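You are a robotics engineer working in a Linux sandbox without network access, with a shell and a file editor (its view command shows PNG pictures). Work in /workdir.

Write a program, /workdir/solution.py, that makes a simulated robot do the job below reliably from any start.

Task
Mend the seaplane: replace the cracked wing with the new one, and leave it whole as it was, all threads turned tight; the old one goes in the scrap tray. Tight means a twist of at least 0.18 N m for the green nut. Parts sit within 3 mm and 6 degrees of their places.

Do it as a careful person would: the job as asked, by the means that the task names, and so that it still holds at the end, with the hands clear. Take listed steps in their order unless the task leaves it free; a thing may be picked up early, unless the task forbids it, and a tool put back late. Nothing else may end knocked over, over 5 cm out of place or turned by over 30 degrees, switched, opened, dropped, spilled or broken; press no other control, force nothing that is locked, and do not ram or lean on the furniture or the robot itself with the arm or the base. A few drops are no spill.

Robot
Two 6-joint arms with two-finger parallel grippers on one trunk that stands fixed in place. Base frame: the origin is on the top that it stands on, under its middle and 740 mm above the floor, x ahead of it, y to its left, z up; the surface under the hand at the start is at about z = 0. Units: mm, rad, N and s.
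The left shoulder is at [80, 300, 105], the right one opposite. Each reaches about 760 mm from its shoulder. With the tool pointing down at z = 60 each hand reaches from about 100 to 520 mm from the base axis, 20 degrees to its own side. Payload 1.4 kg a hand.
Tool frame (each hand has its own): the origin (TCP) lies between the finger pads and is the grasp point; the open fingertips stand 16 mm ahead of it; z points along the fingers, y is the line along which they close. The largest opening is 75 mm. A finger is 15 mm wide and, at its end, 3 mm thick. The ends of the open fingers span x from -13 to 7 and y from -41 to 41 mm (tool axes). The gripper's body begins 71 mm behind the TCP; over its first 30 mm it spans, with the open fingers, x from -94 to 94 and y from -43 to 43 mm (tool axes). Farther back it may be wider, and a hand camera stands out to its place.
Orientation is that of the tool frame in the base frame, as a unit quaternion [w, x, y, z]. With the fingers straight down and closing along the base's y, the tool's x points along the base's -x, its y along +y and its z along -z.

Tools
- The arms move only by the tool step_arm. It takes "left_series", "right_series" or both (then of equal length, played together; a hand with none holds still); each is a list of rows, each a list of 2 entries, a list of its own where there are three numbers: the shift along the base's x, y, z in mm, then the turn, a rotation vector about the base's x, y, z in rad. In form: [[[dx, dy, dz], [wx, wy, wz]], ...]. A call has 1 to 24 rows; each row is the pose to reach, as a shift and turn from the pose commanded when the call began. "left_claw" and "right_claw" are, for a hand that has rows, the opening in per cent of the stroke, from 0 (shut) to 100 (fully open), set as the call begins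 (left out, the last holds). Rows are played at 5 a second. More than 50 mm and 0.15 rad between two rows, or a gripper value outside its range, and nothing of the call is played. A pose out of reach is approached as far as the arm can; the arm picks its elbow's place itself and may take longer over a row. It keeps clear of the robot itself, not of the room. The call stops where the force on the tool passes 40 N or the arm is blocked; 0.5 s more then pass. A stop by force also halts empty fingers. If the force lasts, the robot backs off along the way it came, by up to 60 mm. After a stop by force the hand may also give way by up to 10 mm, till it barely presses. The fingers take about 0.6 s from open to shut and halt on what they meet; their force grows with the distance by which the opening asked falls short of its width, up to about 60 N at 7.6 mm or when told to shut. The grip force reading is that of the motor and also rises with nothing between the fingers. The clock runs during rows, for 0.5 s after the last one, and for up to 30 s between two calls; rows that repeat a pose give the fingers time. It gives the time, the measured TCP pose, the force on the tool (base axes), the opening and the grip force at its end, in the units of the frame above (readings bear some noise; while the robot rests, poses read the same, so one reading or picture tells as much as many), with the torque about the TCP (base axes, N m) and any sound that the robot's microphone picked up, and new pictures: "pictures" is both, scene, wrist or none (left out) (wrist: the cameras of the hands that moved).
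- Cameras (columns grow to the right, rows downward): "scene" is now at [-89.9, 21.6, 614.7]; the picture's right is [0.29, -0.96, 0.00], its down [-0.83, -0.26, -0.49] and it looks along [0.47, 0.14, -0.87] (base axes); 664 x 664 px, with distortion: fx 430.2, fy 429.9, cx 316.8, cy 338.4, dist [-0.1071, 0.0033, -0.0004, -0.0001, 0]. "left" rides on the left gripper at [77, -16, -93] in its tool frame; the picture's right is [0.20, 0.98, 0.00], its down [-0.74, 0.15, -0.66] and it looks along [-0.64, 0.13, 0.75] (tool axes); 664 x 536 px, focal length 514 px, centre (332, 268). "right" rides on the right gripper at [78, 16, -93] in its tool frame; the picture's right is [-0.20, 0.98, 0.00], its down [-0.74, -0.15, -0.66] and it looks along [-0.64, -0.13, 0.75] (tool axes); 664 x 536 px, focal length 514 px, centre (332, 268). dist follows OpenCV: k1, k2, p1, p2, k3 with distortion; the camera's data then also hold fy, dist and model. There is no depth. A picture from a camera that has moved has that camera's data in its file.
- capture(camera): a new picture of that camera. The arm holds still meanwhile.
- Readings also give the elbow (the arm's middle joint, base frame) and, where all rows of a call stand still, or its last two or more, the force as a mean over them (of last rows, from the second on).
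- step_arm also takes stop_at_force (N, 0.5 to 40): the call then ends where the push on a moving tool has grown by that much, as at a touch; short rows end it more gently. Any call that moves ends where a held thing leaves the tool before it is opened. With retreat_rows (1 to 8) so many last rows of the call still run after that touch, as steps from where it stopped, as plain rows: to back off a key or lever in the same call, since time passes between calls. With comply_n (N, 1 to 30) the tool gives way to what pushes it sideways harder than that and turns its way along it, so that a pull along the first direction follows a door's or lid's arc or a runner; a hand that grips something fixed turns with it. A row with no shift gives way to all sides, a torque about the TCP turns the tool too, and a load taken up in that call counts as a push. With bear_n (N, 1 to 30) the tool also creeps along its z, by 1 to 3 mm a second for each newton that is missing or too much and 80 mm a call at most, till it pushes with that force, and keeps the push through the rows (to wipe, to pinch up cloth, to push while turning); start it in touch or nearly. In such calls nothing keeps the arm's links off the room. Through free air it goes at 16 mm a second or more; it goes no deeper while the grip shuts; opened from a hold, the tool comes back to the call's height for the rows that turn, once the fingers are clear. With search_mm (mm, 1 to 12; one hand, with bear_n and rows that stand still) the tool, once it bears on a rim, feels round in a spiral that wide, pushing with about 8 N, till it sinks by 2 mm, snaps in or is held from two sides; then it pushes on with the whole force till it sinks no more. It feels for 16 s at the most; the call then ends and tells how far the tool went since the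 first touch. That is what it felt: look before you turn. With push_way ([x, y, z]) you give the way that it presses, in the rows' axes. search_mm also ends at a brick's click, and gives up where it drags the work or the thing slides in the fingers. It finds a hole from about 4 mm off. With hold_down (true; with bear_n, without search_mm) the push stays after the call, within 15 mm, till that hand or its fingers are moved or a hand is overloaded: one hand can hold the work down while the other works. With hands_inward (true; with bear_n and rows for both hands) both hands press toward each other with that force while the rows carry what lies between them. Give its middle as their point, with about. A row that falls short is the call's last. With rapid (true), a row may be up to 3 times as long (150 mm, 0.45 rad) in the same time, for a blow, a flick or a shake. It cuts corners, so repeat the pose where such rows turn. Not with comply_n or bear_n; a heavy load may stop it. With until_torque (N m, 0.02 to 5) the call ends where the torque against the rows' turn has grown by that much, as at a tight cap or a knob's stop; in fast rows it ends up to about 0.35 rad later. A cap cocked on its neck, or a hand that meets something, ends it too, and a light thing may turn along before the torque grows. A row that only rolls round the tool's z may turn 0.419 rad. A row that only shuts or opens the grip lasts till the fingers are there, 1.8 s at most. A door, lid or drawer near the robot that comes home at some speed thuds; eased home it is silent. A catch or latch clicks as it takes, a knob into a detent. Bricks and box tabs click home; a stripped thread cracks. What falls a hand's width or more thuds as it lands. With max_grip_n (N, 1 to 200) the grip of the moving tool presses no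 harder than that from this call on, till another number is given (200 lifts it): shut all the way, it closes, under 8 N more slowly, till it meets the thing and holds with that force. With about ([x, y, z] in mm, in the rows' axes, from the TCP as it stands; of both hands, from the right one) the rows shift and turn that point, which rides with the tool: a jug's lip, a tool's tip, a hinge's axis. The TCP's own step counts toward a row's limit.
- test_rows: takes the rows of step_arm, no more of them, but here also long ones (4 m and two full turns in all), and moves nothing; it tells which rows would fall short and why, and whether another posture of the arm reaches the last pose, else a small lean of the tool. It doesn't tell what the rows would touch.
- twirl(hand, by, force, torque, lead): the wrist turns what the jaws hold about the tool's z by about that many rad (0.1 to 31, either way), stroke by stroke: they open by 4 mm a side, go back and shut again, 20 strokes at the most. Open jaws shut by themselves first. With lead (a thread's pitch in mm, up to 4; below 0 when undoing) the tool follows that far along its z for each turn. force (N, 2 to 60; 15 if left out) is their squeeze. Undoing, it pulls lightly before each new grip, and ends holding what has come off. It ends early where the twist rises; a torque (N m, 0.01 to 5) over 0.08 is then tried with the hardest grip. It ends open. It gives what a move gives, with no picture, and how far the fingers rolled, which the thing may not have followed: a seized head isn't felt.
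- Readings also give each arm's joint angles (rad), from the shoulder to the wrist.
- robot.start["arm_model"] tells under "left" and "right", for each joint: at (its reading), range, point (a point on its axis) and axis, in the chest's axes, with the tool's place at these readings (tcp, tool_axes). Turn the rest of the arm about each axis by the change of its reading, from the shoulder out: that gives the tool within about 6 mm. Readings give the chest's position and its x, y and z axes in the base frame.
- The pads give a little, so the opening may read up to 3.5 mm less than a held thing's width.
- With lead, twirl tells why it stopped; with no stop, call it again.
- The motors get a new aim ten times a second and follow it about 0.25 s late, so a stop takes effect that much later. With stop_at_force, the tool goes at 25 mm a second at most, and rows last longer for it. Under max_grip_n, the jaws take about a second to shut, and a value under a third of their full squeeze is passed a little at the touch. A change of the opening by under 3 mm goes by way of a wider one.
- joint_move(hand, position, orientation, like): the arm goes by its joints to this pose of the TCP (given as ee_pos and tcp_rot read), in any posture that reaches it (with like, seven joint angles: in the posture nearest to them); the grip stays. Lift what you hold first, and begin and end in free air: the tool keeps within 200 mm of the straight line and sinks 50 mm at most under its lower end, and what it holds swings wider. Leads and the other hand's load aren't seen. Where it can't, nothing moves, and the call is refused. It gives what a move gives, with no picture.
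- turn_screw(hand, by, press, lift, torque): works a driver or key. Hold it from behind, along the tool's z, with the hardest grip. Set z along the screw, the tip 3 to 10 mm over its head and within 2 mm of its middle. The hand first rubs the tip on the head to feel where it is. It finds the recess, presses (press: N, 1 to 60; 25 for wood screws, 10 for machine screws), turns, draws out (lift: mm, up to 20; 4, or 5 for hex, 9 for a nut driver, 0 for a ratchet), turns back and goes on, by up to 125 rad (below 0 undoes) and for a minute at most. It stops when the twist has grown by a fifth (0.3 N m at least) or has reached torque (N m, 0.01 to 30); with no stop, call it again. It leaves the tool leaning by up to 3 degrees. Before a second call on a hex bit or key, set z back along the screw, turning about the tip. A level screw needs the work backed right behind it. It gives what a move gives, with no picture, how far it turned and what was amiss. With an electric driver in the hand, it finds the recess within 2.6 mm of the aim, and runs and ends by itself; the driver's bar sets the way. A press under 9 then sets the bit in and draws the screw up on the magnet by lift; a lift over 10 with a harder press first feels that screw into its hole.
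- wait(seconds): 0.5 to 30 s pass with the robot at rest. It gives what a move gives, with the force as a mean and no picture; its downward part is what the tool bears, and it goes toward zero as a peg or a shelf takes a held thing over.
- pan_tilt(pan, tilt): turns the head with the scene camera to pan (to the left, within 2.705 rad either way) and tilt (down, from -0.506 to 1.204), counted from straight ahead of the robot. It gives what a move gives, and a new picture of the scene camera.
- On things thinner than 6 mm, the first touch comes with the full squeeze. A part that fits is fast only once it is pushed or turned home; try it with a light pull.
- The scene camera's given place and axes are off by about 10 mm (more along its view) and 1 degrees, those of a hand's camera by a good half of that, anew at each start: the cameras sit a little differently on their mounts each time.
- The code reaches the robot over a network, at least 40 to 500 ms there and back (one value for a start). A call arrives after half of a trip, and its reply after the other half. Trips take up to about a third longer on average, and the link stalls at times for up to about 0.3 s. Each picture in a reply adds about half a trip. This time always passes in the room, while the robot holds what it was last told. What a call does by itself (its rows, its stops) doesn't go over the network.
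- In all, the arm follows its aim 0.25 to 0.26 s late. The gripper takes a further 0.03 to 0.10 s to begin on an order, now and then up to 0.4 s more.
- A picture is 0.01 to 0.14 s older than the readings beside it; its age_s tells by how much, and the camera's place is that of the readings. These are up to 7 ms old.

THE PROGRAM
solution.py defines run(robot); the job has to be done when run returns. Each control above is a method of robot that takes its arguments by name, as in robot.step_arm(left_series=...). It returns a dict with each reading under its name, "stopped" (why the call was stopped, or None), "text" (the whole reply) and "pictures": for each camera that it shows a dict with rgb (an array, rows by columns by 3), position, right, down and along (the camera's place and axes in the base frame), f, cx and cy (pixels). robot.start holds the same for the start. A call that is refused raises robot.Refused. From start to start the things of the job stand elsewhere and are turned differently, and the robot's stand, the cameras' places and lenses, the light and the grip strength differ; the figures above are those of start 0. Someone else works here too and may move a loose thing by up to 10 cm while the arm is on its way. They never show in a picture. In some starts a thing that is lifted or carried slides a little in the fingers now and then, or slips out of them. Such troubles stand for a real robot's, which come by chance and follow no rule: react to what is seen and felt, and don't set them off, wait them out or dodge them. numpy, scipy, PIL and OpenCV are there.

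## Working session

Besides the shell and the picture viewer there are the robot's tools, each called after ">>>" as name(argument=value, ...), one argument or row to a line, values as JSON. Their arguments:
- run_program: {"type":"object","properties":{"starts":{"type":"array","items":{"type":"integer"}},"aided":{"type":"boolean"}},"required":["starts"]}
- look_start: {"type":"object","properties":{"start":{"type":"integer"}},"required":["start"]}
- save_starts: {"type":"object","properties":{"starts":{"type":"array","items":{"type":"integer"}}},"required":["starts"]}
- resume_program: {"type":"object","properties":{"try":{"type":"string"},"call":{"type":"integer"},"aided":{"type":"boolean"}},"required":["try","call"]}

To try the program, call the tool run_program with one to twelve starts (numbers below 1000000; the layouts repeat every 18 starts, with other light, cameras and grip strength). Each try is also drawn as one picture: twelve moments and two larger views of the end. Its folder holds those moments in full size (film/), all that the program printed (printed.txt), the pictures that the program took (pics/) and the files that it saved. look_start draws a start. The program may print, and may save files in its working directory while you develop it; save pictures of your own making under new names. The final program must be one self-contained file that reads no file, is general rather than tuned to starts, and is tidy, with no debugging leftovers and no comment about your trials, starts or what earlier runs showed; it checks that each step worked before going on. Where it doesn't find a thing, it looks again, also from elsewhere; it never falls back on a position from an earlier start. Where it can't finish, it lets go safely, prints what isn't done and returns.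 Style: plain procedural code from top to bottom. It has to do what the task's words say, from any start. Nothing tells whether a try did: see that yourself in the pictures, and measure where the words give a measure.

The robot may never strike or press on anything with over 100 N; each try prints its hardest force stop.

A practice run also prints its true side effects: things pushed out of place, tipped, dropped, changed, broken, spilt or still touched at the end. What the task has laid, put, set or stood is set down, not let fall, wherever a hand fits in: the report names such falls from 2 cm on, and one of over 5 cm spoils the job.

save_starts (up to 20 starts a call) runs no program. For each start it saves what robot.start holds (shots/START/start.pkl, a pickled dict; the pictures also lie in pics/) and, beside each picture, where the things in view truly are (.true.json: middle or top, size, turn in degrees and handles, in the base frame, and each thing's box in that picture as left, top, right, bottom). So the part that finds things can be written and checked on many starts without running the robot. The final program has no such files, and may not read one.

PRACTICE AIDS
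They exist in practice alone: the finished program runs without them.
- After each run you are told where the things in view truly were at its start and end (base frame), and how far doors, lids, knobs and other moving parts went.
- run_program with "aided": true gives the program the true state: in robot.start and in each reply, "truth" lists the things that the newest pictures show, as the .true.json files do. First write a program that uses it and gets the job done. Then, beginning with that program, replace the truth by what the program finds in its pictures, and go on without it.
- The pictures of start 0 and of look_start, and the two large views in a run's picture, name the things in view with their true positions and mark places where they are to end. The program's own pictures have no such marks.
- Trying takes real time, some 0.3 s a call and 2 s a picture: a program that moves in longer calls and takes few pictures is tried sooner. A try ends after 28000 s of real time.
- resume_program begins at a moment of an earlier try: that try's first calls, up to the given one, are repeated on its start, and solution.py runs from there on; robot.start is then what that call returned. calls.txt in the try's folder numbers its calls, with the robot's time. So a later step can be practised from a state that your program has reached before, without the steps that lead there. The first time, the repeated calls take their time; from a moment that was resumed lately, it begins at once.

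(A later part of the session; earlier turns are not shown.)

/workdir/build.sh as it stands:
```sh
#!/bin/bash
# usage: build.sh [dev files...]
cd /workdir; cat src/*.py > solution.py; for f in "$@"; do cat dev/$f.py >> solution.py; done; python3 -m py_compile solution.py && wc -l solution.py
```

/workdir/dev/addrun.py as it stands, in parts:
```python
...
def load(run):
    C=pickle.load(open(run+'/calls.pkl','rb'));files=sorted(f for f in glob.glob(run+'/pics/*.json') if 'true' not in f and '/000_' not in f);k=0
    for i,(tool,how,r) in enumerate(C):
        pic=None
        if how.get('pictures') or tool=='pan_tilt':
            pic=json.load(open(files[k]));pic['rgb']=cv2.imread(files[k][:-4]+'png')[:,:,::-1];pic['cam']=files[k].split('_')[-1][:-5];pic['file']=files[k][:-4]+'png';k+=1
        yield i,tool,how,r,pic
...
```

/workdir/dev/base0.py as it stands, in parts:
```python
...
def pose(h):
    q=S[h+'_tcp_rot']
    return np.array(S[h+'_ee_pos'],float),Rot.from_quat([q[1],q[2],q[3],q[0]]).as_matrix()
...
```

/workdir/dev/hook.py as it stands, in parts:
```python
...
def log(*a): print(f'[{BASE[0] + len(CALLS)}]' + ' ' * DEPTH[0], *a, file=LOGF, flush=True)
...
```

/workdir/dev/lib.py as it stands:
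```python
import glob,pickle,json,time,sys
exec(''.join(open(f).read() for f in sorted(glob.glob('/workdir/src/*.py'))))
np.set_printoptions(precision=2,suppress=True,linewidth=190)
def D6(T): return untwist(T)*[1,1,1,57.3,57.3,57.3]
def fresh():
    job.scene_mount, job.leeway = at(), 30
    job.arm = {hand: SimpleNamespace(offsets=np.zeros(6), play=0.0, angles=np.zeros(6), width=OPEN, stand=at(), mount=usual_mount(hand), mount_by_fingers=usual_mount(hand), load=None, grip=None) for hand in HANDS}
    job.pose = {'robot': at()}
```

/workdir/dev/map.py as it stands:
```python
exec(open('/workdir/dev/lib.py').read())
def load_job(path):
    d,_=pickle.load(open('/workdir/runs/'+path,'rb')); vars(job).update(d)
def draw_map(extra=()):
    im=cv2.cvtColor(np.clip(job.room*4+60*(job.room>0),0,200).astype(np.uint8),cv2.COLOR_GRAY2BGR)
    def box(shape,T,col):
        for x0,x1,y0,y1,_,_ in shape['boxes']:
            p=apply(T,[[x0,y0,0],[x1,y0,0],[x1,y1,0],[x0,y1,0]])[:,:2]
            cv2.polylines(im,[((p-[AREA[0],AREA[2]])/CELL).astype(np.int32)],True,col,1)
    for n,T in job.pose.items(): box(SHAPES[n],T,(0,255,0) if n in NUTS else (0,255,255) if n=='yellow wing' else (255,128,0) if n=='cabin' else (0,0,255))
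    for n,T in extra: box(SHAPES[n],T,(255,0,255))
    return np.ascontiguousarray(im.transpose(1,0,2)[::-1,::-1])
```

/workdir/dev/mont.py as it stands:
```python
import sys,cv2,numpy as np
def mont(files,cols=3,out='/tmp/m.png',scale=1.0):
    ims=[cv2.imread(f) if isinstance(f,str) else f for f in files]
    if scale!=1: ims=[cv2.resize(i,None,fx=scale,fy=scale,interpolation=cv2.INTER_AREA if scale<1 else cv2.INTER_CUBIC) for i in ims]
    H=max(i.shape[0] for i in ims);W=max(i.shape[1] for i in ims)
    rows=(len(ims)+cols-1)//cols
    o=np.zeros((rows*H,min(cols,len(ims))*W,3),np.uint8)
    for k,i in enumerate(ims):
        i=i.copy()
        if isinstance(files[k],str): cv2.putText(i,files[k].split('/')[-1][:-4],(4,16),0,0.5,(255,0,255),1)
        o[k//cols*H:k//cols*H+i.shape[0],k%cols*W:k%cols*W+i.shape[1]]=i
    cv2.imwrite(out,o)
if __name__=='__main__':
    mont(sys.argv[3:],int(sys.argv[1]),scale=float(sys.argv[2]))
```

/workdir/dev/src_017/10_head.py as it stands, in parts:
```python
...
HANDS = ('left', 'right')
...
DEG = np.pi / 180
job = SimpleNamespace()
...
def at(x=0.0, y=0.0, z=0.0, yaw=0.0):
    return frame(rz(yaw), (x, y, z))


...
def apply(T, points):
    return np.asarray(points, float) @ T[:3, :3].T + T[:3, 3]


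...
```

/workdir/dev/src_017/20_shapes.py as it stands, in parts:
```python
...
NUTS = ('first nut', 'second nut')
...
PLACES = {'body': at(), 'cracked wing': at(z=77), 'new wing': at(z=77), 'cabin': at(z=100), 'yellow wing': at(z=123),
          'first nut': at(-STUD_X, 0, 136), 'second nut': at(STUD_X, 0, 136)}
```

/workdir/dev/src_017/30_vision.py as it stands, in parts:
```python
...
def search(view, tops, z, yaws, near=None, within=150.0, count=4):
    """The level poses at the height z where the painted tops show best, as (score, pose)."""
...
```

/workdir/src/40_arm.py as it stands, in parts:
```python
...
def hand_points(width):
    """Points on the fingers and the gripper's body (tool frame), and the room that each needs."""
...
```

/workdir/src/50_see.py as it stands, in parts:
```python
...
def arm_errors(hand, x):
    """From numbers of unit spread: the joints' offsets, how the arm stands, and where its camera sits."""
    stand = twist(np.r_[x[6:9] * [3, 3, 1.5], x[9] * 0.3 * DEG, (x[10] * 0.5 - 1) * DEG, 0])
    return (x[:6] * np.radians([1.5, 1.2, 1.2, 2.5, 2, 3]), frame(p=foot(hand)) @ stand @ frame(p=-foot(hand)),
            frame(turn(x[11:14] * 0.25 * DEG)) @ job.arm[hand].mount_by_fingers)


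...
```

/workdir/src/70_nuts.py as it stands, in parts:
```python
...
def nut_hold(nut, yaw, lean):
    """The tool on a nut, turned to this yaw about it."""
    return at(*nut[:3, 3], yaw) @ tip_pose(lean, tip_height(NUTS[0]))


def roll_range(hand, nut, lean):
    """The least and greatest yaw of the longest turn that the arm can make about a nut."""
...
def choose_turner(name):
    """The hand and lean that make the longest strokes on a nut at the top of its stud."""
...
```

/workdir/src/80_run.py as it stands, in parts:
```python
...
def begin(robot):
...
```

```bash
cd /workdir && cat > /tmp/a.py <<'E'
exec(open('/workdir/dev/map.py').read())
for s in (1,10,11,12):
    st=pickle.load(open(f'/workdir/shots/{s}/start.pkl','rb'));tr={t['name']:t for t in json.load(open(f'/workdir/shots/{s}/pics/000_scene.true.json'))['things']}
    begin(SimpleNamespace(start=st))
    for h in HANDS: job.arm[h].stand=arm_errors(h,np.zeros(14))[1]
    T=lambda n,z,d=0:at(tr[n]['centre'][0]-8,tr[n]['centre'][1],z,(tr[n]['yaw']+d)*DEG)
    for n in job.on_plane: job.pose[n]=T('yellow wing',0)@PLACES[n]
    points,need=hand_points(52)
    for n in NUTS:
        h,l=choose_turner(n);lo,hi=roll_range(h,job.pose[n],l)
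        o=[]
        for y in np.linspace(lo,hi,13):
            P=apply(nut_hold(job.pose[n],y,l),points);r=np.hypot(P[:,0],P[:,1]);o.append(f'{r.min():.0f}')
        print(s,n,h,job.pose[n][:2,3],*o)
E
python3 /tmp/a.py; python3 dev/mont.py 2 1.0 runs/017_start1/film/$(ls runs/017_start1/film | sed -n 10p) runs/017_start1/film/$(ls runs/017_start1/film | sed -n 11p)
```

```text
1 first nut left [172.58  26.99] 81 86 73 77 103 119 115 92 60 61 69 57 66
1 second nut right [171.42 -38.99] 63 61 70 59 65 99 118 118 99 76 77 88 80
10 first nut left [170.73  64.95] 82 95 88 80 98 123 127 111 76 64 77 69 67
10 second nut right [167.27  -0.95] 69 48 63 61 49 75 105 116 105 76 64 76 78
11 first nut left [157.73  98.95] 83 93 98 84 89 115 132 126 96 69 75 81 67
11 second nut left [154.27  33.05] 60 70 62 56 79 99 102 92 54 39 52 47 43
12 first nut left [164.42  61.15] 74 87 82 72 90 115 121 108 71 56 70 64 59
12 second nut right [149.58  -3.15] 48 31 45 41 35 70 89 97 86 56 48 61 58
```

View /tmp/m.png

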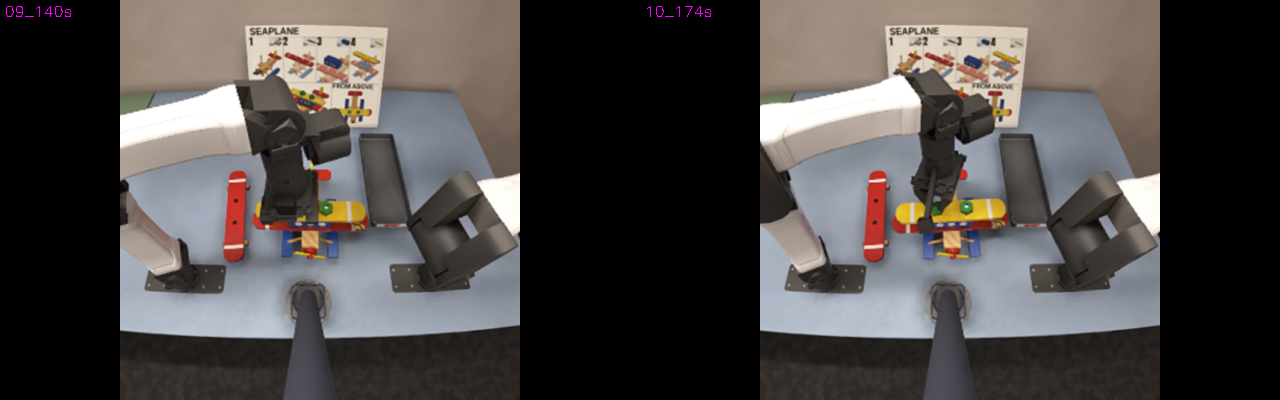

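```bash
cd /workdir && ./build.sh hook
```

```text
1791 solution.py
```

>>> run_program(
  starts=[0,1,7,12,15,16],
  aided=true,
)

```text
start 0: the program ran to its end; ended at 954 s after 370 calls; force stops 0; side effects: sp wing is still touched; picture: runs/018_start0/film.png
truly, at the start (base frame, mm): seaplane body middle [259.0, 82.0, 70.0], turned -70.0 degrees; new wing middle [385.0, 329.0, 19.0], turned 33.0 degrees; cabin block middle [228.0, 71.0, 100.0], turned -70.0 degrees; yellow wing middle [228.0, 71.0, 123.0], turned -70.0 degrees; green nut middle [217.0, 102.0, 136.0], turned -70.0 degrees; green nut middle [239.0, 40.0, 136.0], turned -70.0 degrees; cracked wing middle [228.0, 71.0, 77.0], turned -70.0 degrees; scrap top [355.0, -120.0, 4.0], turned -90.0 degrees; wing rest middle [385.0, 329.0, 7.0], turned -57.0 degrees; scrap tray middle [355.0, -120.0, 14.0], turned -90.0 degrees; seaplane leaflet middle [645.0, 175.0, 133.0], turned -87.0 degrees
truly, at the end (base frame, mm): seaplane body middle [255.0, 72.0, 70.0], turned -53.0 degrees; new wing middle [229.0, 50.0, 154.0], turned -52.0 degrees; cabin block middle [440.0, 213.0, 18.0], turned -31.0 degrees; yellow wing middle [402.0, 450.0, 5.0], turned 29.0 degrees; green nut middle [263.0, 354.0, 8.0], turned -1.0 degrees; green nut middle [304.0, 125.0, 8.0], turned 128.0 degrees; cracked wing middle [357.0, -126.0, 9.0], turned -1.0 degrees; scrap top [355.0, -127.0, 4.0], turned -90.0 degrees; scrap tray middle [355.0, -127.0, 14.0], turned -90.0 degrees; wing rest middle [385.0, 329.0, 7.0], turned -57.0 degrees; seaplane leaflet middle [645.0, 175.0, 133.0], turned -87.0 degrees
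EXC <run_path>.Stuck: there is no free spot for the new wing

start 1: the program ran to its end; ended at 931 s after 415 calls; force stops 0; side effects: none; picture: runs/018_start1/film.png
truly, at the start (base frame, mm): seaplane body middle [213.0, -7.0, 70.0], turned -91.0 degrees; new wing middle [233.0, 191.0, 19.0], turned 5.0 degrees; cabin block middle [180.0, -6.0, 100.0], turned -91.0 degrees; yellow wing middle [180.0, -6.0, 123.0], turned -91.0 degrees; green nut middle [181.0, 27.0, 136.0], turned -91.0 degrees; green nut middle [179.0, -39.0, 136.0], turned -91.0 degrees; cracked wing middle [180.0, -6.0, 77.0], turned -91.0 degrees; scrap top [355.0, -220.0, 4.0], turned -90.0 degrees; scrap tray middle [355.0, -220.0, 14.0], turned -90.0 degrees; wing rest middle [233.0, 191.0, 7.0], turned -85.0 degrees; seaplane leaflet middle [663.0, -27.0, 133.0], turned -90.0 degrees
truly, at the end (base frame, mm): seaplane body middle [226.0, -9.0, 70.0], turned -75.0 degrees; new wing middle [194.0, -18.0, 77.0], turned -75.0 degrees; cabin block middle [194.0, -18.0, 100.0], turned -74.0 degrees; yellow wing middle [336.0, -340.0, 5.0], turned 180.0 degrees; green nut middle [261.0, 277.0, 8.0], turned -31.0 degrees; green nut middle [419.0, -80.0, 8.0], turned 180.0 degrees; cracked wing middle [362.0, -220.0, 9.0], turned 180.0 degrees; scrap top [355.0, -220.0, 4.0], turned -90.0 degrees; wing rest middle [233.0, 191.0, 7.0], turned -85.0 degrees; scrap tray middle [355.0, -220.0, 14.0], turned -90.0 degrees
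EXC <run_path>.Stuck: the cabin is out of reach

start 7: the program ran to its end; ended at 861 s after 363 calls; force stops 0; side effects: none; picture: runs/018_start7/film.png
truly, at the start (base frame, mm): seaplane body middle [349.0, 31.0, 70.0], turned -63.0 degrees; new wing middle [294.0, 267.0, 19.0], turned -14.0 degrees; cabin block middle [319.0, 16.0, 100.0], turned -63.0 degrees; yellow wing middle [319.0, 16.0, 123.0], turned -63.0 degrees; green nut middle [304.0, 46.0, 136.0], turned -63.0 degrees; green nut middle [334.0, -13.0, 136.0], turned -63.0 degrees; cracked wing middle [319.0, 16.0, 77.0], turned -63.0 degrees; scrap top [355.0, -170.0, 4.0], turned -90.0 degrees; wing rest middle [294.0, 267.0, 7.0], turned -104.0 degrees; scrap tray middle [355.0, -170.0, 14.0], turned -90.0 degrees; seaplane leaflet middle [638.0, 88.0, 133.0], turned -89.0 degrees
truly, at the end (base frame, mm): seaplane body middle [349.0, 28.0, 70.0], turned -51.0 degrees; new wing middle [294.0, 267.0, 19.0], turned -14.0 degrees; cabin block middle [220.0, 480.0, 18.0], turned 31.0 degrees; yellow wing middle [466.0, 407.0, 5.0], turned 31.0 degrees; green nut middle [469.0, 189.0, 8.0], turned -119.0 degrees; green nut middle [280.0, -274.0, 8.0], turned -89.0 degrees; cracked wing middle [322.0, 8.0, 77.0], turned -51.0 degrees; scrap top [355.0, -170.0, 4.0], turned -90.0 degrees; wing rest middle [294.0, 267.0, 7.0], turned -104.0 degrees
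EXC <run_path>.Stuck: the cracked wing is out of reach

start 12: the program ran to its end; ended at 1197 s after 500 calls; force stops 0; side effects: none; picture: runs/018_start12/film.png
truly, at the start (base frame, mm): seaplane body middle [197.0, 22.0, 70.0], turned -103.0 degrees; new wing middle [300.0, 247.0, 19.0], turned 9.0 degrees; cabin block middle [165.0, 29.0, 100.0], turned -103.0 degrees; yellow wing middle [165.0, 29.0, 123.0], turned -103.0 degrees; green nut middle [172.0, 62.0, 136.0], turned -103.0 degrees; green nut middle [157.0, -3.0, 136.0], turned -103.0 degrees; cracked wing middle [165.0, 29.0, 77.0], turned -103.0 degrees; scrap top [305.0, -220.0, 4.0], turned -90.0 degrees; wing rest middle [300.0, 247.0, 7.0], turned -81.0 degrees; scrap tray middle [305.0, -220.0, 14.0], turned -90.0 degrees; seaplane leaflet middle [564.0, 129.0, 133.0], turned -88.0 degrees
truly, at the end (base frame, mm): seaplane body middle [172.0, 3.0, 70.0], turned -69.0 degrees; new wing middle [141.0, -9.0, 77.0], turned -68.0 degrees; cabin block middle [142.0, -9.0, 100.0], turned -68.0 degrees; yellow wing middle [142.0, -8.0, 123.0], turned -69.0 degrees; green nut middle [297.0, 95.0, 8.0], turned -90.0 degrees; green nut middle [154.0, -24.0, 141.0], turned 12.0 degrees; cracked wing middle [306.0, -213.0, 9.0], turned 179.0 degrees; scrap top [306.0, -212.0, 4.0], turned -89.0 degrees; wing rest middle [301.0, 247.0, 7.0], turned -81.0 degrees; seaplane leaflet middle [564.0, 129.0, 133.0], turned -88.0 degrees; scrap tray middle [306.0, -212.0, 14.0], turned -89.0 degrees
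EXC <run_path>.Stuck: the first nut is out of reach

start 15: the program ran to its end; ended at 870 s after 365 calls; force stops 0; side effects: sp wing is still touched; picture: runs/018_start15/film.png
truly, at the start (base frame, mm): seaplane body middle [384.0, -106.0, 70.0], turned -101.0 degrees; new wing middle [221.0, 155.0, 19.0], turned 0.0 degrees; cabin block middle [352.0, -100.0, 100.0], turned -101.0 degrees; yellow wing middle [352.0, -100.0, 123.0], turned -101.0 degrees; green nut middle [358.0, -67.0, 136.0], turned -101.0 degrees; green nut middle [346.0, -132.0, 136.0], turned -101.0 degrees; cracked wing middle [352.0, -100.0, 77.0], turned -101.0 degrees; scrap top [355.0, -270.0, 4.0], turned -90.0 degrees; scrap tray middle [355.0, -270.0, 14.0], turned -90.0 degrees; wing rest middle [221.0, 155.0, 7.0], turned -90.0 degrees; seaplane leaflet middle [646.0, -41.0, 133.0], turned -94.0 degrees
truly, at the end (base frame, mm): seaplane body middle [387.0, -118.0, 70.0], turned -86.0 degrees; new wing middle [354.0, -120.0, 154.0], turned 93.0 degrees; cabin block middle [467.0, -418.0, 18.0], turned -117.0 degrees; yellow wing middle [190.0, -472.0, 5.0], turned -177.0 degrees; green nut middle [327.0, -385.0, 8.0], turned -87.0 degrees; green nut middle [407.0, -380.0, 8.0], turned -147.0 degrees; cracked wing middle [363.0, -271.0, 9.0], turned -1.0 degrees; scrap top [355.0, -270.0, 4.0], turned -90.0 degrees; scrap tray middle [355.0, -270.0, 14.0], turned -90.0 degrees; seaplane leaflet middle [646.0, -41.0, 133.0], turned -94.0 degrees; wing rest middle [221.0, 155.0, 7.0], turned -90.0 degrees
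EXC <run_path>.Stuck: there is no free spot for the new wing

start 16: the program ran to its end; ended at 111 s after 44 calls; force stops 0; side effects: none; picture: runs/018_start16/film.png
truly, at the start (base frame, mm): seaplane body middle [339.0, 93.0, 70.0], turned -129.0 degrees; new wing middle [285.0, 331.0, 19.0], turned -20.0 degrees; cabin block middle [313.0, 114.0, 100.0], turned -129.0 degrees; yellow wing middle [313.0, 114.0, 123.0], turned -129.0 degrees; green nut middle [333.0, 140.0, 136.0], turned -129.0 degrees; green nut middle [292.0, 88.0, 136.0], turned -129.0 degrees; cracked wing middle [313.0, 114.0, 77.0], turned -129.0 degrees; scrap top [305.0, -120.0, 4.0], turned -90.0 degrees; wing rest middle [285.0, 331.0, 7.0], turned -110.0 degrees; scrap tray middle [305.0, -120.0, 14.0], turned -90.0 degrees; seaplane leaflet middle [602.0, 63.0, 133.0], turned -89.0 degrees
truly, at the end (base frame, mm): seaplane body middle [339.0, 93.0, 70.0], turned -129.0 degrees; new wing middle [285.0, 331.0, 19.0], turned -20.0 degrees; cabin block middle [313.0, 114.0, 100.0], turned -129.0 degrees; yellow wing middle [313.0, 114.0, 123.0], turned -129.0 degrees; green nut middle [333.0, 140.0, 136.0], turned -129.0 degrees; green nut middle [292.0, 88.0, 136.0], turned -129.0 degrees; cracked wing middle [313.0, 114.0, 77.0], turned -129.0 degrees; scrap top [305.0, -120.0, 4.0], turned -90.0 degrees; wing rest middle [285.0, 331.0, 7.0], turned -110.0 degrees
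EXC <run_path>.Stuck: the new wing was not found
```

```bash
cd /workdir; for s in 0 1 7 12 15 16; do echo "== $s"; grep "=====\|END\|RAISED\|!!\|recover" runs/018_start$s/log.txt | cut -c1-170 | awk '{k=$2$3$4$5; if(k!=p) print; p=k}' | head -36; done
```

```text
== 0
[0] ===== 0 survey sim 0.0 real 0
[39] ===== 1 unscrew first nut sim 116.0 real 90
[107] recover first nut
[146] ===== 2 unscrew second nut sim 397.2 real 368
[255] recover second nut
[268] ===== 3 take_off yellow wing sim 700.5 real 685
[290] ===== 4 take_off cabin sim 747.4 real 722
[313] ===== 5 scrap cracked wing sim 795.7 real 761
[340] ===== 6 put_on new wing sim 866.2 real 815
[346]    !! step_arm stopped in row 7 (left hand): the held thing left the tool; the commanded pose is now the measured one | stopped in row 7 (left hand): the held thing
[346]   play_rows RAISED Lost('new wing')
[346]  line_up RAISED Lost('new wing')
[346] slide_on RAISED Lost('new wing')
[346] recover new wing
[370]  choose_spot RAISED Stuck('there is no free spot for the new wing')
[370] put_aside RAISED Stuck('there is no free spot for the new wing')
[370] END real 878 cpu 37 sim 953.9
== 1
[0] ===== 0 survey sim 0.0 real 0
[43] ===== 1 unscrew first nut sim 123.2 real 103
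[154] ===== 2 unscrew second nut sim 362.1 real 358
[267] ===== 3 take_off yellow wing sim 606.3 real 619
[285] ===== 4 take_off cabin sim 640.9 real 649
[294]     !! step_arm stopped in row 4 (left hand): the held thing left the tool; the commanded pose is now the measured one | stopped in row 4 (left hand): the held thin
[294]    play_rows RAISED Lost('cabin')
[294]   lift_free RAISED Lost('cabin')
[294]  take RAISED Lost('cabin')
[294] take_for RAISED Lost('cabin')
[294] recover cabin
[323] ===== 5 scrap cracked wing sim 736.5 real 716
[349] ===== 6 put_on new wing sim 796.5 real 762
[375] ===== 7 put_on cabin sim 840.7 real 794
[403] recover cabin
[415] take_for RAISED Stuck('the cabin is out of reach')
[415] END real 860 cpu 49 sim 930.8
== 7
[0] ===== 0 survey sim 0.0 real 0
[43] ===== 1 unscrew first nut sim 111.2 real 87
[167] ===== 2 unscrew second nut sim 384.9 real 375
[289] ===== 3 take_off yellow wing sim 663.3 real 707
[310] ===== 4 take_off cabin sim 717.3 real 751
[330] ===== 5 scrap cracked wing sim 760.0 real 789
[350]   look_at RAISED Lost('cracked wing')
[350]  take RAISED Lost('cracked wing')
[350] take_for RAISED Lost('cracked wing')
[350] recover cracked wing
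[363] take_for RAISED Stuck('the cracked wing is out of reach')
[363] END real 864 cpu 48 sim 860.5
== 12
[0] ===== 0 survey sim 0.0 real 0
[43] ===== 1 unscrew first nut sim 116.9 real 100
[151] ===== 2 unscrew second nut sim 355.4 real 353
[266] recover second nut
[278] ===== 3 take_off yellow wing sim 651.6 real 678
[297] ===== 4 take_off cabin sim 692.1 real 713
[320] ===== 5 scrap cracked wing sim 736.7 real 750
[346] ===== 6 put_on new wing sim 802.6 real 803
[367] ===== 7 put_on cabin sim 841.6 real 832
[387] ===== 8 put_on yellow wing sim 882.0 real 865
[412] ===== 9 screw_on first nut sim 925.2 real 903
[453] start_thread RAISED Lost('first nut')
[453] recover first nut
[486] start_thread RAISED Lost('first nut')
[486] recover first nut
[500]  take_for RAISED Stuck('the first nut is out of reach')
[500] start_thread RAISED Stuck('the first nut is out of reach')
[500] END real 1160 cpu 107 sim 1197.2
== 15
[0] ===== 0 survey sim 0.0 real 0
[42] ===== 1 unscrew first nut sim 116.6 real 96
[164] ===== 2 unscrew second nut sim 407.1 real 414
[267] ===== 3 take_off yellow wing sim 649.7 real 691
[286] ===== 4 take_off cabin sim 692.1 real 725
[306] ===== 5 scrap cracked wing sim 734.2 real 762
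[330] ===== 6 put_on new wing sim 792.3 real 810
[333]    !! step_arm None | right hand out of reach, approached as far as the arm can: row 5 (row 5: the arm would meet the other arm; short by 3.0 mm and 0.017 rad) the 
[365]  choose_spot RAISED Stuck('there is no free spot for the new wing')
[365] put_aside RAISED Stuck('there is no free spot for the new wing')
[365] END real 881 cpu 39 sim 870.1
== 16
[0] ===== 0 survey sim 0.0 real 0
[44] locate RAISED Stuck('the new wing was not found')
[44] END real 94 cpu 11 sim 110.8
```

```bash
cd /workdir && cat > dev/lg.sh <<'E'
#!/bin/bash
# lg.sh RUN from to [grep -v pattern]
awk -v a=$2 -v b=$3 '{n=substr($1,2,length($1)-2)+0; if($1 ~ /^\[[0-9]+\]$/ && n>=a && n<=b) print}' /workdir/runs/$1/log.txt | grep -v "${4:-zzzz}" | sed -E 's/ +/ /g; s/\[ /[/g; s/play_rows = None/mv/; s/ sd \[.*//; s/\(\(0.00.*//' | cut -c1-${W:-170}
E
chmod +x dev/lg.sh; dev/lg.sh 018_start0 39 60; echo ...; dev/lg.sh 018_start0 92 125 "fit#"
```

```text
[39] SURVEY {'body': array([218.8, 75.1, 0. , -69.2, 0. ]), 'leaflet': array([545. , 182.5, 0. , 3. , 0. ]), 'tray': array([350., -115., 0., 0., 0.]), 'new wing': array([
[39] ===== 1 unscrew first nut sim 116.0 real 90
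[39] choose_turner = (left,0.00) 
[39] reach_nut left first nut 0.00 1
[41] mv n42 l [207.7 106. 180.6 20.8 2. ] F[-1.1 1.5 -2.4] Mz 0.01 w52.2 err[0.7 -0.1 0.1 0.2] spare 3
[41] fit#29 n5 r29 258/334=0.77 d [-0.3 0.8 0. 0.1 -0.1 0.1]
[41] fit#30 n1 r10 41/48=0.85 d [0. -0. 0. 0. -0. -0.]
[41] sight_on_studs = True AT [-33. -0. 136. -0. 0.] z 136.00 drift [-0.3 0.8 0. 0.1 0. ]
[42] mv n6 l [206.9 106.1 146.5 20.6 0.2] F[0.3 -0.3 1.3] Mz 0.00 w52.2 err[-0.7 -0.5 -0. 0.3] spare 9
[43] mv n3 l [207.3 107. 146.4 21.1 0.6] F[-0.3 2.3 -2.6] Mz -0.04 w52.2 err[-0.3 0.4 -0.1 0.5] spare 9
[43] fit#31 n5 r34 235/299=0.79 d [-0.7 -0.7 -0.1 0.2 0. -0. ]
[43] fit#32 n1 r10 32/45=0.71 d [0. 0. 0. 0. 0. -0.]
[43] sight_on_studs = True AT [-33. -0. 136. -0. 0.] z 136.01 drift [-1. 0.1 0. 0.1 0. ]
[44] mv n3 l [208.7 107.2 147. 21.3 0.4] F[-1. 0.9 -0.1] Mz -0.03 w26.4 err[1.4 0.2 0.6 0.3] spare 9
[44] close_on = True l [208.7 107.2 147. 21.3 0.4] F[-1. 0.9 -0.1] Mz -0.03 w26.4
[46] mv n23 l [205.1 105.6 148.2 -158.8 0.4] F[2.4 -1.1 2.5] Mz -0.06 w26.4 err[-0.1 0.2 0.2 0.2] spare 10
[46] turn_nut = 0.18 
[47] mv n3 l [205.6 105.9 148.1 -158.6 0.3] F[0.4 -0.8 0.6] Mz -0.02 w52.6 err[0.4 0.5 0.1 0.1] spare 10
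[49] TRUTH {'green nut': [(217, 102, 137, 110, 0), (239, 40, 136, -70, 0)]}
[49] mv n15 l [206.8 106.7 145.6 20.8 0.3] F[0.9 -1.3 0.1] Mz 0.01 w52.6 err[-0.2 0.6 -1.9 0.3] spare 9
[49] fit#33 n5 r34 231/296=0.78 d [0.3 0.5 0.2 0.1 0. 0.4]
[49] fit#34 n1 r10 36/45=0.80 d [-0. -0. -0.1 0. -0. -0.4]
[49] sight_on_studs = True AT [-33. 0. 137. 179.6 0. ] z 136.97 drift [-0.7 0.6 0. 0.5 0. ]
[50] mv n1 l [207.6 106.9 147.3 20.5 0. ] F[-1. 0.3 -0.8] Mz 0.00 w52.6 err[0.5 0.1 -0.2 0.3] spare 9
[51] mv n3 l [208. 106.7 149.2 20.7 0.3] F[-0.1 -0.1 1. ] Mz 0.01 w26.4 err[0.5 -0.2 1.9 0.3] spare 9
[51] close_on = True l [208. 106.7 149.2 20.7 0.3] F[-0.1 -0.1 1. ] Mz 0.01 w26.4
[53] mv n23 l [204.2 105.5 150.4 -159.6 0.8] F[1.1 0. -0.2] Mz -0.03 w26.4 err[-2. -0.2 0.2 0.5] spare 9
[53] turn_nut = 0.18 
[54] mv n3 l [204.4 105.9 150.3 -159.4 0.8] F[0. 0. 0.1] Mz -0.02 w52.4 err[-1.8 0.2 0.1 0.6] spare 9
[56] TRUTH {'seaplane b': [(258, 83, 70, -69, 0)], 'cabin bloc': [(227, 71, 100, -69, 0)], 'yellow win': [(227, 71, 123, -69, 0)], 'green nut': [(215, 102, 138, -71, 0), 
[56] mv n15 l [207.3 107. 148.5 21.1 0.2] F[0.9 0.5 0.3] Mz -0.05 w52.4 err[0.2 0.9 0.1 0.4] spare 9
[56] fit#35 n5 r34 243/307=0.79 d [-0.2 -1.1 0.2 0.1 0. 1.1]
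[56] fit#36 n1 r10 37/48=0.77 d [-0. 0. -0.1 -0. 0. -1.6]
[56] sight_on_studs = True AT [-33. 0. 137.9 -2. 0. ] z 137.93 drift [-0.8 -0.5 0. 1.5 0. ]
[57] mv n1 l [206.6 105.9 148.6 20.4 0.2] F[-0.2 0.9 -0.2] Mz -0.01 w52.4 err[1.1 -0.4 0.2 0.2] spare 9
[58] mv n1 l [205.6 106. 148.6 20.6 0. ] F[0.4 -1.9 1.6] Mz 0.00 w52.4 err[0.2 -0.4 0.2 0.2] spare 9
[59] mv n3 l [205.3 106. 148.3 20.3 0.2] F[0.6 -1.4 1.1] Mz 0.00 w26.1 err[-0.4 0.1 -0.2 0.3] spare 9
[59] close_on = True l [205.3 106. 148.3 20.3 0.2] F[0.6 -1.4 1.1] Mz 0.00 w26.1
...
[93] TRUTH {'seaplane b': [(258, 83, 70, -69, 0)], 'cabin bloc': [(227, 71, 100, -69, 0)], 'yellow win': [(227, 71, 123, -69, 0)], 'green nut': [(215, 102, 143, 106, 0), 
[93] mv n15 l [206.3 106.8 153.1 18.2 0.4] F[-0.1 -0.4 0.1] Mz 0.00 w52.0 err[0.3 0.1 -0.3 0.4] spare 7
[93] sight_on_studs = True AT [-33. -0. 142.8 -5.4 0. ] z 142.83 drift [-1.7 -0.2 0. 1.5 0. ]
[94] mv n1 l [205.5 106. 154.1 16.6 0.1] F[1.7 -2.9 1.4] Mz 0.00 w52.0 err[0. -1.3 0.8 0.3] spare 7
[95] mv n1 l [205.4 107.8 153.3 17.2 0.2] F[0.1 0.2 -1.1] Mz -0.06 w52.0 err[-0. 0.5 -0. 0.3] spare 7
[96] mv n3 l [206.6 107.2 153.7 17.1 0.2] F[-0.9 -1. 0.2] Mz 0.04 w26.3 err[1.2 -0.6 0.4 0.3] spare 7
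[96] close_on = True l [206.6 107.2 153.7 17.1 0.2] F[-0.9 -1. 0.2] Mz 0.04 w26.3
[98] mv n23 l [203.3 106.6 155. -163.4 0.7] F[0.6 -0.7 0.4] Mz -0.06 w26.3 err[-1.9 0.2 0.3 0.6] spare 8
[98] turn_nut = 0.31 
[99] mv n3 l [203.8 106.8 154.8 -163.3 0.5] F[-0.2 -0.8 0.3] Mz -0.03 w52.4 err[-1.4 0.4 0.1 0.5] spare 8
[101] TRUTH {'seaplane b': [(258, 84, 70, -69, 0)], 'cabin bloc': [(227, 72, 100, -69, 0)], 'yellow win': [(227, 72, 123, -69, 0)], 'green nut': [(215, 103, 144, -75, 0),
[101] mv n15 l [206.5 106.8 154.2 17.2 0.4] F[0.6 -0.2 -0.2] Mz -0.01 w52.4 err[0.2 0.2 -0.1 0.5] spare 7
[101] sight_on_studs = True AT [-33. -0. 143.8 175. 0. ] z 143.80 drift [-1.8 -0. 0. 1.2 0. ]
[102] mv n3 l [206.3 107.6 154.5 17.1 0.5] F[-0.6 -0.9 -0.3] Mz -0.01 w26.4 err[-0.2 0.8 0.3 0.1] spare 7
[102] close_on = True l [206.3 107.6 154.5 17.1 0.5] F[-0.6 -0.9 -0.3] Mz -0.01 w26.4
[104] mv n23 l [204.4 106.2 155.6 -163.6 0.2] F[-2. 2.2 -0.3] Mz -0.03 w26.4 err[-1.4 -0.4 0.1 0.9] spare 8
[104] turn_nut = 0.08 
[105] mv n3 l [204.9 107.2 155.6 -163.2 0.2] F[1.4 -0.1 0.1] Mz -0.02 w52.3 err[-0.9 0.5 0. 0.7] spare 8
[107] TRUTH {'green nut': [(215, 103, 145, 105, 0), (239, 41, 136, -69, 0)]}
[107] mv n15 l [208.3 106.1 155.3 17.2 0.4] F[0.7 -1.1 0.5] Mz -0.01 w52.3 err[1.9 -0.7 0. 0.4] spare 7
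[107] sight_on_studs = False AT [-32.1 0.4 144.8 -5. 0. ] z 144.80 drift [-2.3 -0.3 0. 1.1 0. ]
[107] recover first nut
[108] mv n3 l [208.3 106.1 155.3 17.2 0.4] F[0.1 -0.8 0.1] Mz -0.03 w52.3 err[0. 0. 0. 0.] spare 7
[109] mv n4 l [208.6 106. 196. 17.2 5.6] F[0.1 -0.6 -1.8] Mz 0.04 w52.3 err[0.4 -0.3 0.7 0.1] spare 3
[109] refind_plane
[111] mv n41 l [99.5 493.4 221.2 -109.8 37. ] F[0. 0.7 -0.2] Mz -0.02 w52.3 err[-0.4 -0.7 0.1 0.3] spare 23
[114] mv n26 l [190.4 125. 170.3 127.2 11.6] F[0.7 -1. 0.6] Mz 0.01 w75.0 err[-1.4 -0.2 -0.7 0.4] spare 14
[114] sight_on_studs = True AT [-33. -0. 144.6 -5.7 0. ] z 144.63 drift [-1.6 -0.4 0. 1. 0. ]
[114] find_on_studs = True 
[114] choose_turner = (left,0.00) 
[114] reach_nut left first nut 0.00 1
[115] mv n23 l [206.1 107.8 181.9 16. 2. ] F[-0.8 -0.5 0.1] Mz 0.04 w51.9 err[0.6 0.7 1.4 0.3] spare 3
[115] sight_on_studs = True AT [-33. -0. 144.7 -5.4 0. ] z 144.70 drift [-2. -0.1 0. 1.2 0. ]
[116] mv n5 l [205.9 106.6 154.4 16. 0.4] F[0.3 -0.3 0.8] Mz 0.00 w51.9 err[0.3 -1.1 -0.8 0.4] spare 7
[117] mv n3 l [206. 106.5 155.5 16.5 0. ] F[0.1 -0.5 0.5] Mz -0.02 w51.9 err[0.4 -1.2 0.3 0.1] spare 7
[117] sight_on_studs = True AT [-33. -0. 144.7 -5.6 0. ] z 144.70 drift [-1.9 -0.3 0. 1.2 0. ]
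[118] mv n3 l [205.5 107.3 155.6 16.5 0.1] F[0.3 0.3 -0.4] Mz 0.02 w26.4 err[-0.5 0.8 0.2 0.1] spare 7
[118] close_on = True l [205.5 107.3 155.6 16.5 0.1] F[0.3 0.3 -0.4] Mz 0.02 w26.4
[120] mv n23 l [205.2 107.8 156.8 -163.7 0.8] F[-2.3 0.5 0.1] Mz -0.05 w26.4 err[-1.1 1. 0.1 0.6] spare 7
[120] turn_nut = 0.11 
[121] mv n3 l [206.3 108.7 156.5 -163.6 0.7] F[1.5 -0.8 -0.2] Mz -0.02 w51.8 err[0.1 1.9 -0.2 0.5] spare 7
[123] TRUTH {'green nut': [(215, 103, 146, -75, 0), (239, 41, 136, -69, 0)]}
[123] mv n15 l [206.8 107.5 155.9 16.5 0.4] F[-0.9 -0.8 0.3] Mz 0.00 w51.8 err[0.6 0.7 -0.3 0.4] spare 7
[123] sight_on_studs = True AT [-33. -0. 145.7 174.1 0. ] z 145.72 drift [-2.3 -0.3 0. 1.1 0. ]
[124] mv n1 l [205.8 107. 156.3 16.3 0.1] F[0.2 1.3 0.2] Mz -0.03 w51.8 err[0.4 -0.9 0.1 0.2] spare 7
[125] mv n3 l [205.8 107.7 156.3 16.3 0.2] F[0.4 -1.2 0.5] Mz 0.01 w26.1 err[0. 0.8 -0.1 0.3] spare 7
[125] close_on = True l [205.8 107.7 156.3 16.3 0.2] F[0.4 -1.2 0.5] Mz 0.01 w26.1
```

```bash
cd /workdir && cat > dev/nuts.py <<'E'
import re,sys
for r in sys.argv[1:]:
    o=[]
    for l in open(f'/workdir/runs/{r}/log.txt'):
        if '=====' in l:
            if o and len(o)>3: print(*o)
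            o=[r[4:]+':'+l.split()[2]]
        m=re.search(r'sight_on_studs = (\w+) .* z ([\d.]+) drift \[\s*(\S+)\s+(\S+)\s+\S+\s+(\S+)',l)
        if m: o.append(f"{'' if m[1]=='True' else 'X'}{float(m[2])-100:.1f}({float(m[5]):.0f})"); last=m
        m=re.search(r'turn_nut = (\S+)',l)
        if m and abs(float(m[1]))>0.9: o.append('r'+m[1])
        m=re.search(r'twist_on_nut = (\S+)',l)
        if m: o.append('t'+m[1].replace('0.','.'))
        if 'lift_free' in l: o.append(f'LIFT d{last[3]},{last[4]}')
        if 'plane_stands = False' in l: o.append('NOSTAND')
        if 'recover' in l: o.append('REC'+l.split()[0])
    if len(o)>3: print(*o)
E
python3 dev/nuts.py 018_start{0,1,7,12,15}
```

```text
start0:1 36.0(0) 36.0(0) 37.0(0) 37.9(2) 38.9(2) 39.9(2) 40.9(2) 41.9(2) 42.8(2) 43.8(1) X44.8(1) REC[107] 44.6(1) 44.7(1) 44.7(1) 45.7(1) 46.7(2) r3.64 LIFT d-1.6,-1.3
start0:2 36.0(2) 36.0(2) 37.0(4) 37.9(5) 38.9(5) 39.9(5) 40.8(6) 41.8(7) 42.8(9) 43.8(11) 44.8(11) 45.8(12) 46.8(13) r1.89 X47.8(17) REC[255]
start0:6 LIFT d17.7,-6.8 REC[346] LIFT d17.7,-6.8
start1:1 36.0(0) 36.0(0) 37.0(3) 37.9(3) 39.0(4) 40.0(4) 41.0(4) 41.9(4) 43.0(4) 44.0(4) 45.0(5) 46.0(5) r1.51 47.0(5) r2.94 LIFT d1.7,-1.2
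start1:2 36.0(4) 36.0(4) 36.9(5) 37.9(6) 38.9(6) r0.97 39.9(8) r1.00 40.8(9) 41.7(9) 42.6(11) r1.29 43.4(13) 44.5(13) 45.5(15) 46.5(16) r3.53 LIFT d11.8,13.5
start1:4 LIFT d11.8,13.5 LIFT d11.8,13.5 REC[294] 0.0(17) LIFT d10.2,14.8
start1:7 LIFT d11.1,15.1 X0.0(17) REC[403]
start7:1 36.0(-0) 36.0(-0) 36.6(0) 37.2(1) 37.9(1) 38.5(2) 39.2(2) 39.8(2) 40.5(2) 41.1(3) 41.8(3) 42.5(3) 43.1(3) 43.8(4) 44.4(4) 45.1(4) 45.7(4) 46.4(4) 47.1(5) r4.60 LIFT d-1.4,-5.3
start7:2 36.0(5) 36.0(5) 36.8(6) 37.5(6) 38.1(7) 38.8(8) 39.4(8) 40.1(8) 40.8(8) 41.4(8) 42.0(9) 42.7(9) 43.3(10) 43.9(10) 44.6(10) 45.2(10) 45.9(10) 46.6(10) 47.2(11) r3.53 LIFT d10.,-0.9
start7:5 LIFT d10.,-0.9 NOSTAND REC[350]
start12:1 36.0(0) 36.1(0) 37.1(1) 38.0(1) 39.0(1) 40.0(1) 41.0(0) 42.0(1) 42.9(1) 43.9(1) r0.95 45.0(1) 45.9(1) 46.9(1) r2.70 LIFT d-1.1,-0.8
start12:2 35.9(1) 35.9(1) 36.9(4) 37.9(8) 38.8(9) 39.8(11) 40.8(12) 41.8(15) 42.7(19) 43.7(22) 44.6(25) 45.5(26) 46.5(29) 47.0(32) r1.57 X47.6(34) REC[266]
start12:9 LIFT d42.4,-13.1 r1.39 REC[453] LIFT d42.4,-13.1 REC[486]
start15:1 36.0(-0) 36.0(-0) 36.7(2) 37.7(3) 38.6(2) 39.6(2) 40.2(3) 40.9(3) 41.6(3) 42.2(3) 42.9(3) 43.5(3) 44.2(3) 44.9(3) 45.5(4) 46.2(3) 46.9(4) r1.57 47.5(5) r4.21 LIFT d1.2,-0.2
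start15:2 36.0(5) 36.0(5) 37.0(6) 37.9(6) 38.9(6) 39.9(7) 40.9(8) 41.9(8) 42.9(8) 43.9(10) 44.8(11) 45.8(12) 46.8(12) r2.85 LIFT d14.6,4.4
```

```bash
cd /workdir && dev/lg.sh 018_start12 188 215 "TRUTH\|close_on"; dev/lg.sh 018_start0 205 224 "TRUTH\|close_on"
```

```text
[189] mv n15 l [157.2 -8.2 149.1 43.9 3.6] F[0.7 -2. 1.4] Mz 0.01 w52.4 err[0. 0.4 -1.6 0.4] spare 7
[189] fit#72 n4 r42 103/154=0.67 d [1.9 -0.9 0.8 0.2 -0.1 1.7]
[189] fit#73 n1 r10 45/48=0.94 d [-0. -0. -0.1 0. -0. -1.3]
[189] sight_on_studs = True AT [33. -0. 139.8 -14.9 0. ] z 139.80 drift [11.4 -3.2 0. 10.7 0. ]
[190] mv n1 l [156.6 -11.3 151.9 44.1 4.2] F[0.7 -2.4 2.1] Mz -0.01 w52.4 err[-0.6 0.3 1.2 0.3] spare 7
[191] mv n1 l [157.7 -12.7 151. 44.2 4.1] F[1.5 -3. 2.1] Mz -0.04 w52.4 err[0.5 -1.1 0.3 0.4] spare 7
[192] mv n1 l [156.3 -10.5 148.7 44.4 4.1] F[-1.2 2.1 -1.5] Mz 0.03 w52.4 err[-0.9 1.1 -1.9 0.4] spare 7
[193] mv n3 l [156.1 -11.2 148.7 44.5 4.2] F[0. -1.2 0.1] Mz 0.04 w26.3 err[-0.2 -0.7 -0. 0.2] spare 7
[195] mv n23 l [154.9 -14.1 149.6 -135.9 4.1] F[0.9 -1.8 1.9] Mz -0.04 w26.3 err[-0.9 -2.3 -0.1 0.4] spare 5
[195] turn_nut = -0.10 
[196] mv n3 l [154.4 -13.6 149.2 -135.8 3.9] F[0.9 -1.6 1. ] Mz -0.05 w52.4 err[-1.5 -1.8 -0.5 0.5] spare 5
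[198] mv n15 l [157.9 -8.6 151.6 44.4 4. ] F[0.8 -0.8 0.2] Mz 0.05 w52.4 err[0.8 2. -0.1 0.4] spare 7
[198] fit#74 n4 r41 102/156=0.65 d [2.2 -1.8 0.9 0.2 -0.1 1.8]
[198] fit#75 n1 r10 42/48=0.88 d [0. 0. -0. -0. 0. -1.8]
[198] sight_on_studs = True AT [33. -0. 140.8 163.3 0. ] z 140.80 drift [13.9 -4.6 0. 12.5 0. ]
[199] mv n1 l [157.9 -14.3 153.3 44.3 4.3] F[-0.5 1.4 -1.3] Mz -0.02 w52.4 err[1.5 -0.6 1.6 0.5] spare 7
[200] mv n1 l [156.3 -12.3 151.1 44.3 4. ] F[0.7 -3.1 1.8] Mz -0.01 w52.4 err[-0.1 1.5 -0.5 0.2] spare 7
[201] mv n1 l [156.3 -14.5 151.7 44.2 4.1] F[0. 1.5 -2.6] Mz -0.05 w52.4 err[-0.1 -0.7 0.1 0.2] spare 7
[202] mv n3 l [155.7 -14.4 152.1 44.8 4.1] F[0. -0.8 -0.4] Mz -0.01 w26.2 err[-0.6 0.1 0.4 0.6] spare 7
[204] mv n23 l [153.9 -14.8 153.1 -135.5 4.1] F[0.5 0.1 0.6] Mz -0.08 w26.2 err[-1.6 -1.1 -0. 0.3] spare 4
[204] turn_nut = -0.02 
[205] mv n3 l [153.4 -14.3 151.9 -135.5 4. ] F[0.9 -0.9 -0.5] Mz -0.06 w52.4 err[-2.1 -0.6 -1.2 0.3] spare 4
[207] mv n15 l [157.2 -11.7 151.9 44.7 3.8] F[-0.2 -0.7 0.1] Mz 0.00 w52.4 err[0.8 1.1 -0.8 0.5] spare 6
[207] fit#76 n4 r41 116/164=0.71 d [1.3 -2.7 0.8 0.1 -0.1 2.4]
[207] fit#77 n1 r10 40/48=0.83 d [-0. -0. -0.1 0. -0. -2.8]
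[207] sight_on_studs = True AT [33. -0. 141.8 -19.5 0. ] z 141.76 drift [15.8 -7. 0. 14.9 0. ]
[208] mv n1 l [155.8 -13.9 152.2 43.9 4.1] F[-0.3 0.1 -0.6] Mz 0.02 w52.4 err[0.7 1.2 -0.4 0.1] spare 6
[209] mv n1 l [155.3 -14.8 153.5 44. 4. ] F[0.5 2. -1.8] Mz 0.01 w52.4 err[0.2 0.3 0.9 0.2] spare 6
[210] mv n3 l [154.9 -14.8 153.6 44. 4. ] F[-0.5 1.3 -0.1] Mz 0.01 w26.4 err[-0.4 -0. 0.1 0. ] spare 6
[212] mv n23 l [153.3 -19.5 154.5 -136.1 3.8] F[-0.7 0.6 0.3] Mz -0.05 w26.4 err[-0.2 -3.7 -0.1 0.3] spare 4
[212] turn_nut = -0.14 
[213] mv n1 l [152.7 -22.1 154.3 -136.3 3.8] F[-1.3 2.3 0.3] Mz 0.05 w26.4 err[-0.5 -2.7 -0.1 0.4] spare 4
[214] mv n3 l [152.7 -22.2 154.5 -136.1 3.8] F[-0.2 0.8 -0.9] Mz 0.02 w52.0 err[-0.5 -2.8 0.1 0.1] spare 4
[205] mv n3 l [232.8 40.2 150.7 22.5 4.3] F[-0.9 -0.4 0.8] Mz 0.04 w26.3 err[0.1 0.1 -1.5 0.3] spare 6
[207] mv n23 l [232.5 36.8 151.9 -157.7 4.6] F[2.5 -3.9 2. ] Mz -0.07 w26.2 err[2.7 -2.9 0.1 0.4] spare 9
[207] turn_nut = 0.15 
[208] mv n1 l [232.8 35.7 151.7 -157.7 4.4] F[-2. 1.3 -3.1] Mz 0.05 w26.2 err[0.4 -1.2 -0.2 0.3] spare 9
[209] mv n3 l [232.8 35.7 151.8 -157.6 4.4] F[-1. 1.4 -1.3] Mz 0.00 w52.4 err[0.4 -1.3 -0.1 0.3] spare 9
[211] mv n15 l [231.2 41. 153.4 22.6 4.2] F[0.8 -0.7 -0.6] Mz 0.01 w52.4 err[-1.2 0.4 -0.2 0.4] spare 6
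[211] fit#224 n4 r34 209/276=0.76 d [3.4 -0.6 0.5 0. -0.1 2.6]
[211] fit#225 n1 r10 32/48=0.67 d [0.1 0. -0. -0. 0. -2.3]
[211] fit#226 n1 r10 31/48=0.65 d [0.1 0. -0. -0. 0. 17.5]
[211] fit#227 n1 r10 32/48=0.67 d [0.1 0. -0.1 -0. 0. -22.1]
[211] fit#228 n1 r10 10/45=0.22 d [-0. -0. 0.2 0. -0. -2. ]
[211] fit#229 n1 r10 8/48=0.17 d [0. -0. 0.9 -0. 0. -5.8]
[211] fit#230 n1 r10 9/48=0.19 d [0. -0. 1.2 0. 0. 12.9]
[211] fit#231 n1 r10 32/48=0.67 d [-0.1 -0. 0.7 0. -0. -7.2]
[211] fit#232 n1 r10 32/48=0.67 d [-0.1 -0.1 0.8 0. -0. 12.6]
[211] fit#233 n1 r10 13/48=0.27 d [0. 0. -0. -0. -0. 14.3]
[211] fit#234 n1 r10 34/48=0.71 d [-0.1 0. -4.1 0. -0. -6.9]
[211] sight_on_studs = True AT [33. 0. 142.8 -6.9 0. ] z 142.81 drift [8.9 -5. 0. 9.3 0. ]
[212] mv n1 l [235.9 37.4 154.9 23.3 4. ] F[-1.6 1.3 -1.4] Mz -0.03 w52.4 err[1.1 0.4 1.3 0.4] spare 6
[213] mv n1 l [235.5 36.4 155.1 23.5 3.9] F[0.4 -0.6 0.1] Mz -0.04 w52.4 err[0.7 -0.6 1.4 0.2] spare 6
[214] mv n1 l [234.5 36.6 153.3 23.2 4. ] F[-1.1 1.9 -0.8] Mz 0.04 w52.4 err[-0.4 -0.4 -0.4 0.2] spare 6
[215] mv n3 l [233.7 36.8 152.4 23. 4.2] F[0. 0.6 -0.2] Mz 0.00 w26.5 err[-0.7 0.2 -0.8 0.3] spare 6
[217] mv n23 l [234.4 36.2 153.7 -156.9 4.2] F[0.2 -0.7 -0.2] Mz -0.07 w26.5 err[1. -1.3 0.2 0.3] spare 8
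[217] turn_nut = 0.25 
[218] mv n3 l [232.5 39.6 153.2 -156.9 4.2] F[-0.3 0.5 -0.5] Mz 0.03 w52.5 err[-0.9 2. -0.3 0.3] spare 8
[220] mv n15 l [234.4 37.5 153.9 23.2 4.1] F[-1.1 -0.8 0.8] Mz 0.00 w52.5 err[-0. -0.5 -0.7 0.4] spare 6
[220] fit#235 n4 r34 223/289=0.77 d [1.4 -0.9 0.2 0. -0.1 1.4]
[220] fit#236 n1 r10 27/48=0.56 d [0. 0. 0. -0. -0. -1.4]
[220] fit#237 n1 r10 29/48=0.60 d [0. 0. 0. -0. -0. 18.2]
[220] fit#238 n1 r10 27/48=0.56 d [0. 0. -0. -0. -0. -21.1]
[220] fit#239 n1 r10 9/48=0.19 d [0. 0. 0.1 -0. 0. -4.7]
[220] fit#240 n1 r10 7/48=0.15 d [0. -0. 0.2 0. 0. 13.8]
[220] fit#241 n1 r10 9/48=0.19 d [0. -0. 1.1 -0. 0. 11.6]
[220] fit#242 n1 r10 28/48=0.58 d [-0. -0. 1.8 -0. 0. -8.4]
[220] fit#243 n1 r10 28/48=0.58 d [-0. -0. 1.8 -0. 0. 11.4]
[220] fit#244 n1 r10 12/48=0.25 d [-0.1 0. 0.8 0. 0. 21.8]
[220] fit#245 n1 r10 27/48=0.56 d [-0.1 0. -3. 0. 0. -8.2]
[220] fit#246 n1 r10 27/48=0.56 d [-0.1 0. -3. 0. 0. 11.5]
[220] fit#247 n1 r10 8/48=0.17 d [0. 0. -1.2 -0. -0. 12. ]
[220] sight_on_studs = True AT [33. 0. 143.8 171.3 0. ] z 143.82 drift [10.4 -5.7 0. 10.7 0. ]
[221] mv n1 l [236.3 34.6 156.9 22.7 3.9] F[-0.6 0.7 -0.4] Mz 0.02 w52.5 err[0.9 -1.2 2.2 0.5] spare 6
[222] mv n1 l [235.2 34.5 153.3 22.8 4. ] F[0.8 -0.6 1.4] Mz 0.01 w52.5 err[-0.2 -1.3 -1.4 0.3] spare 6
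[223] mv n1 l [236. 35.1 154. 22.6 4. ] F[0.7 -1.7 0.4] Mz 0.01 w52.5 err[0.6 -0.7 -0.7 0.2] spare 6
[224] mv n3 l [235.9 36.2 154.7 22.6 4. ] F[-1.5 1.1 -0.2] Mz 0.01 w26.4 err[-0.1 1.1 0.7 0.1] spare 6
```

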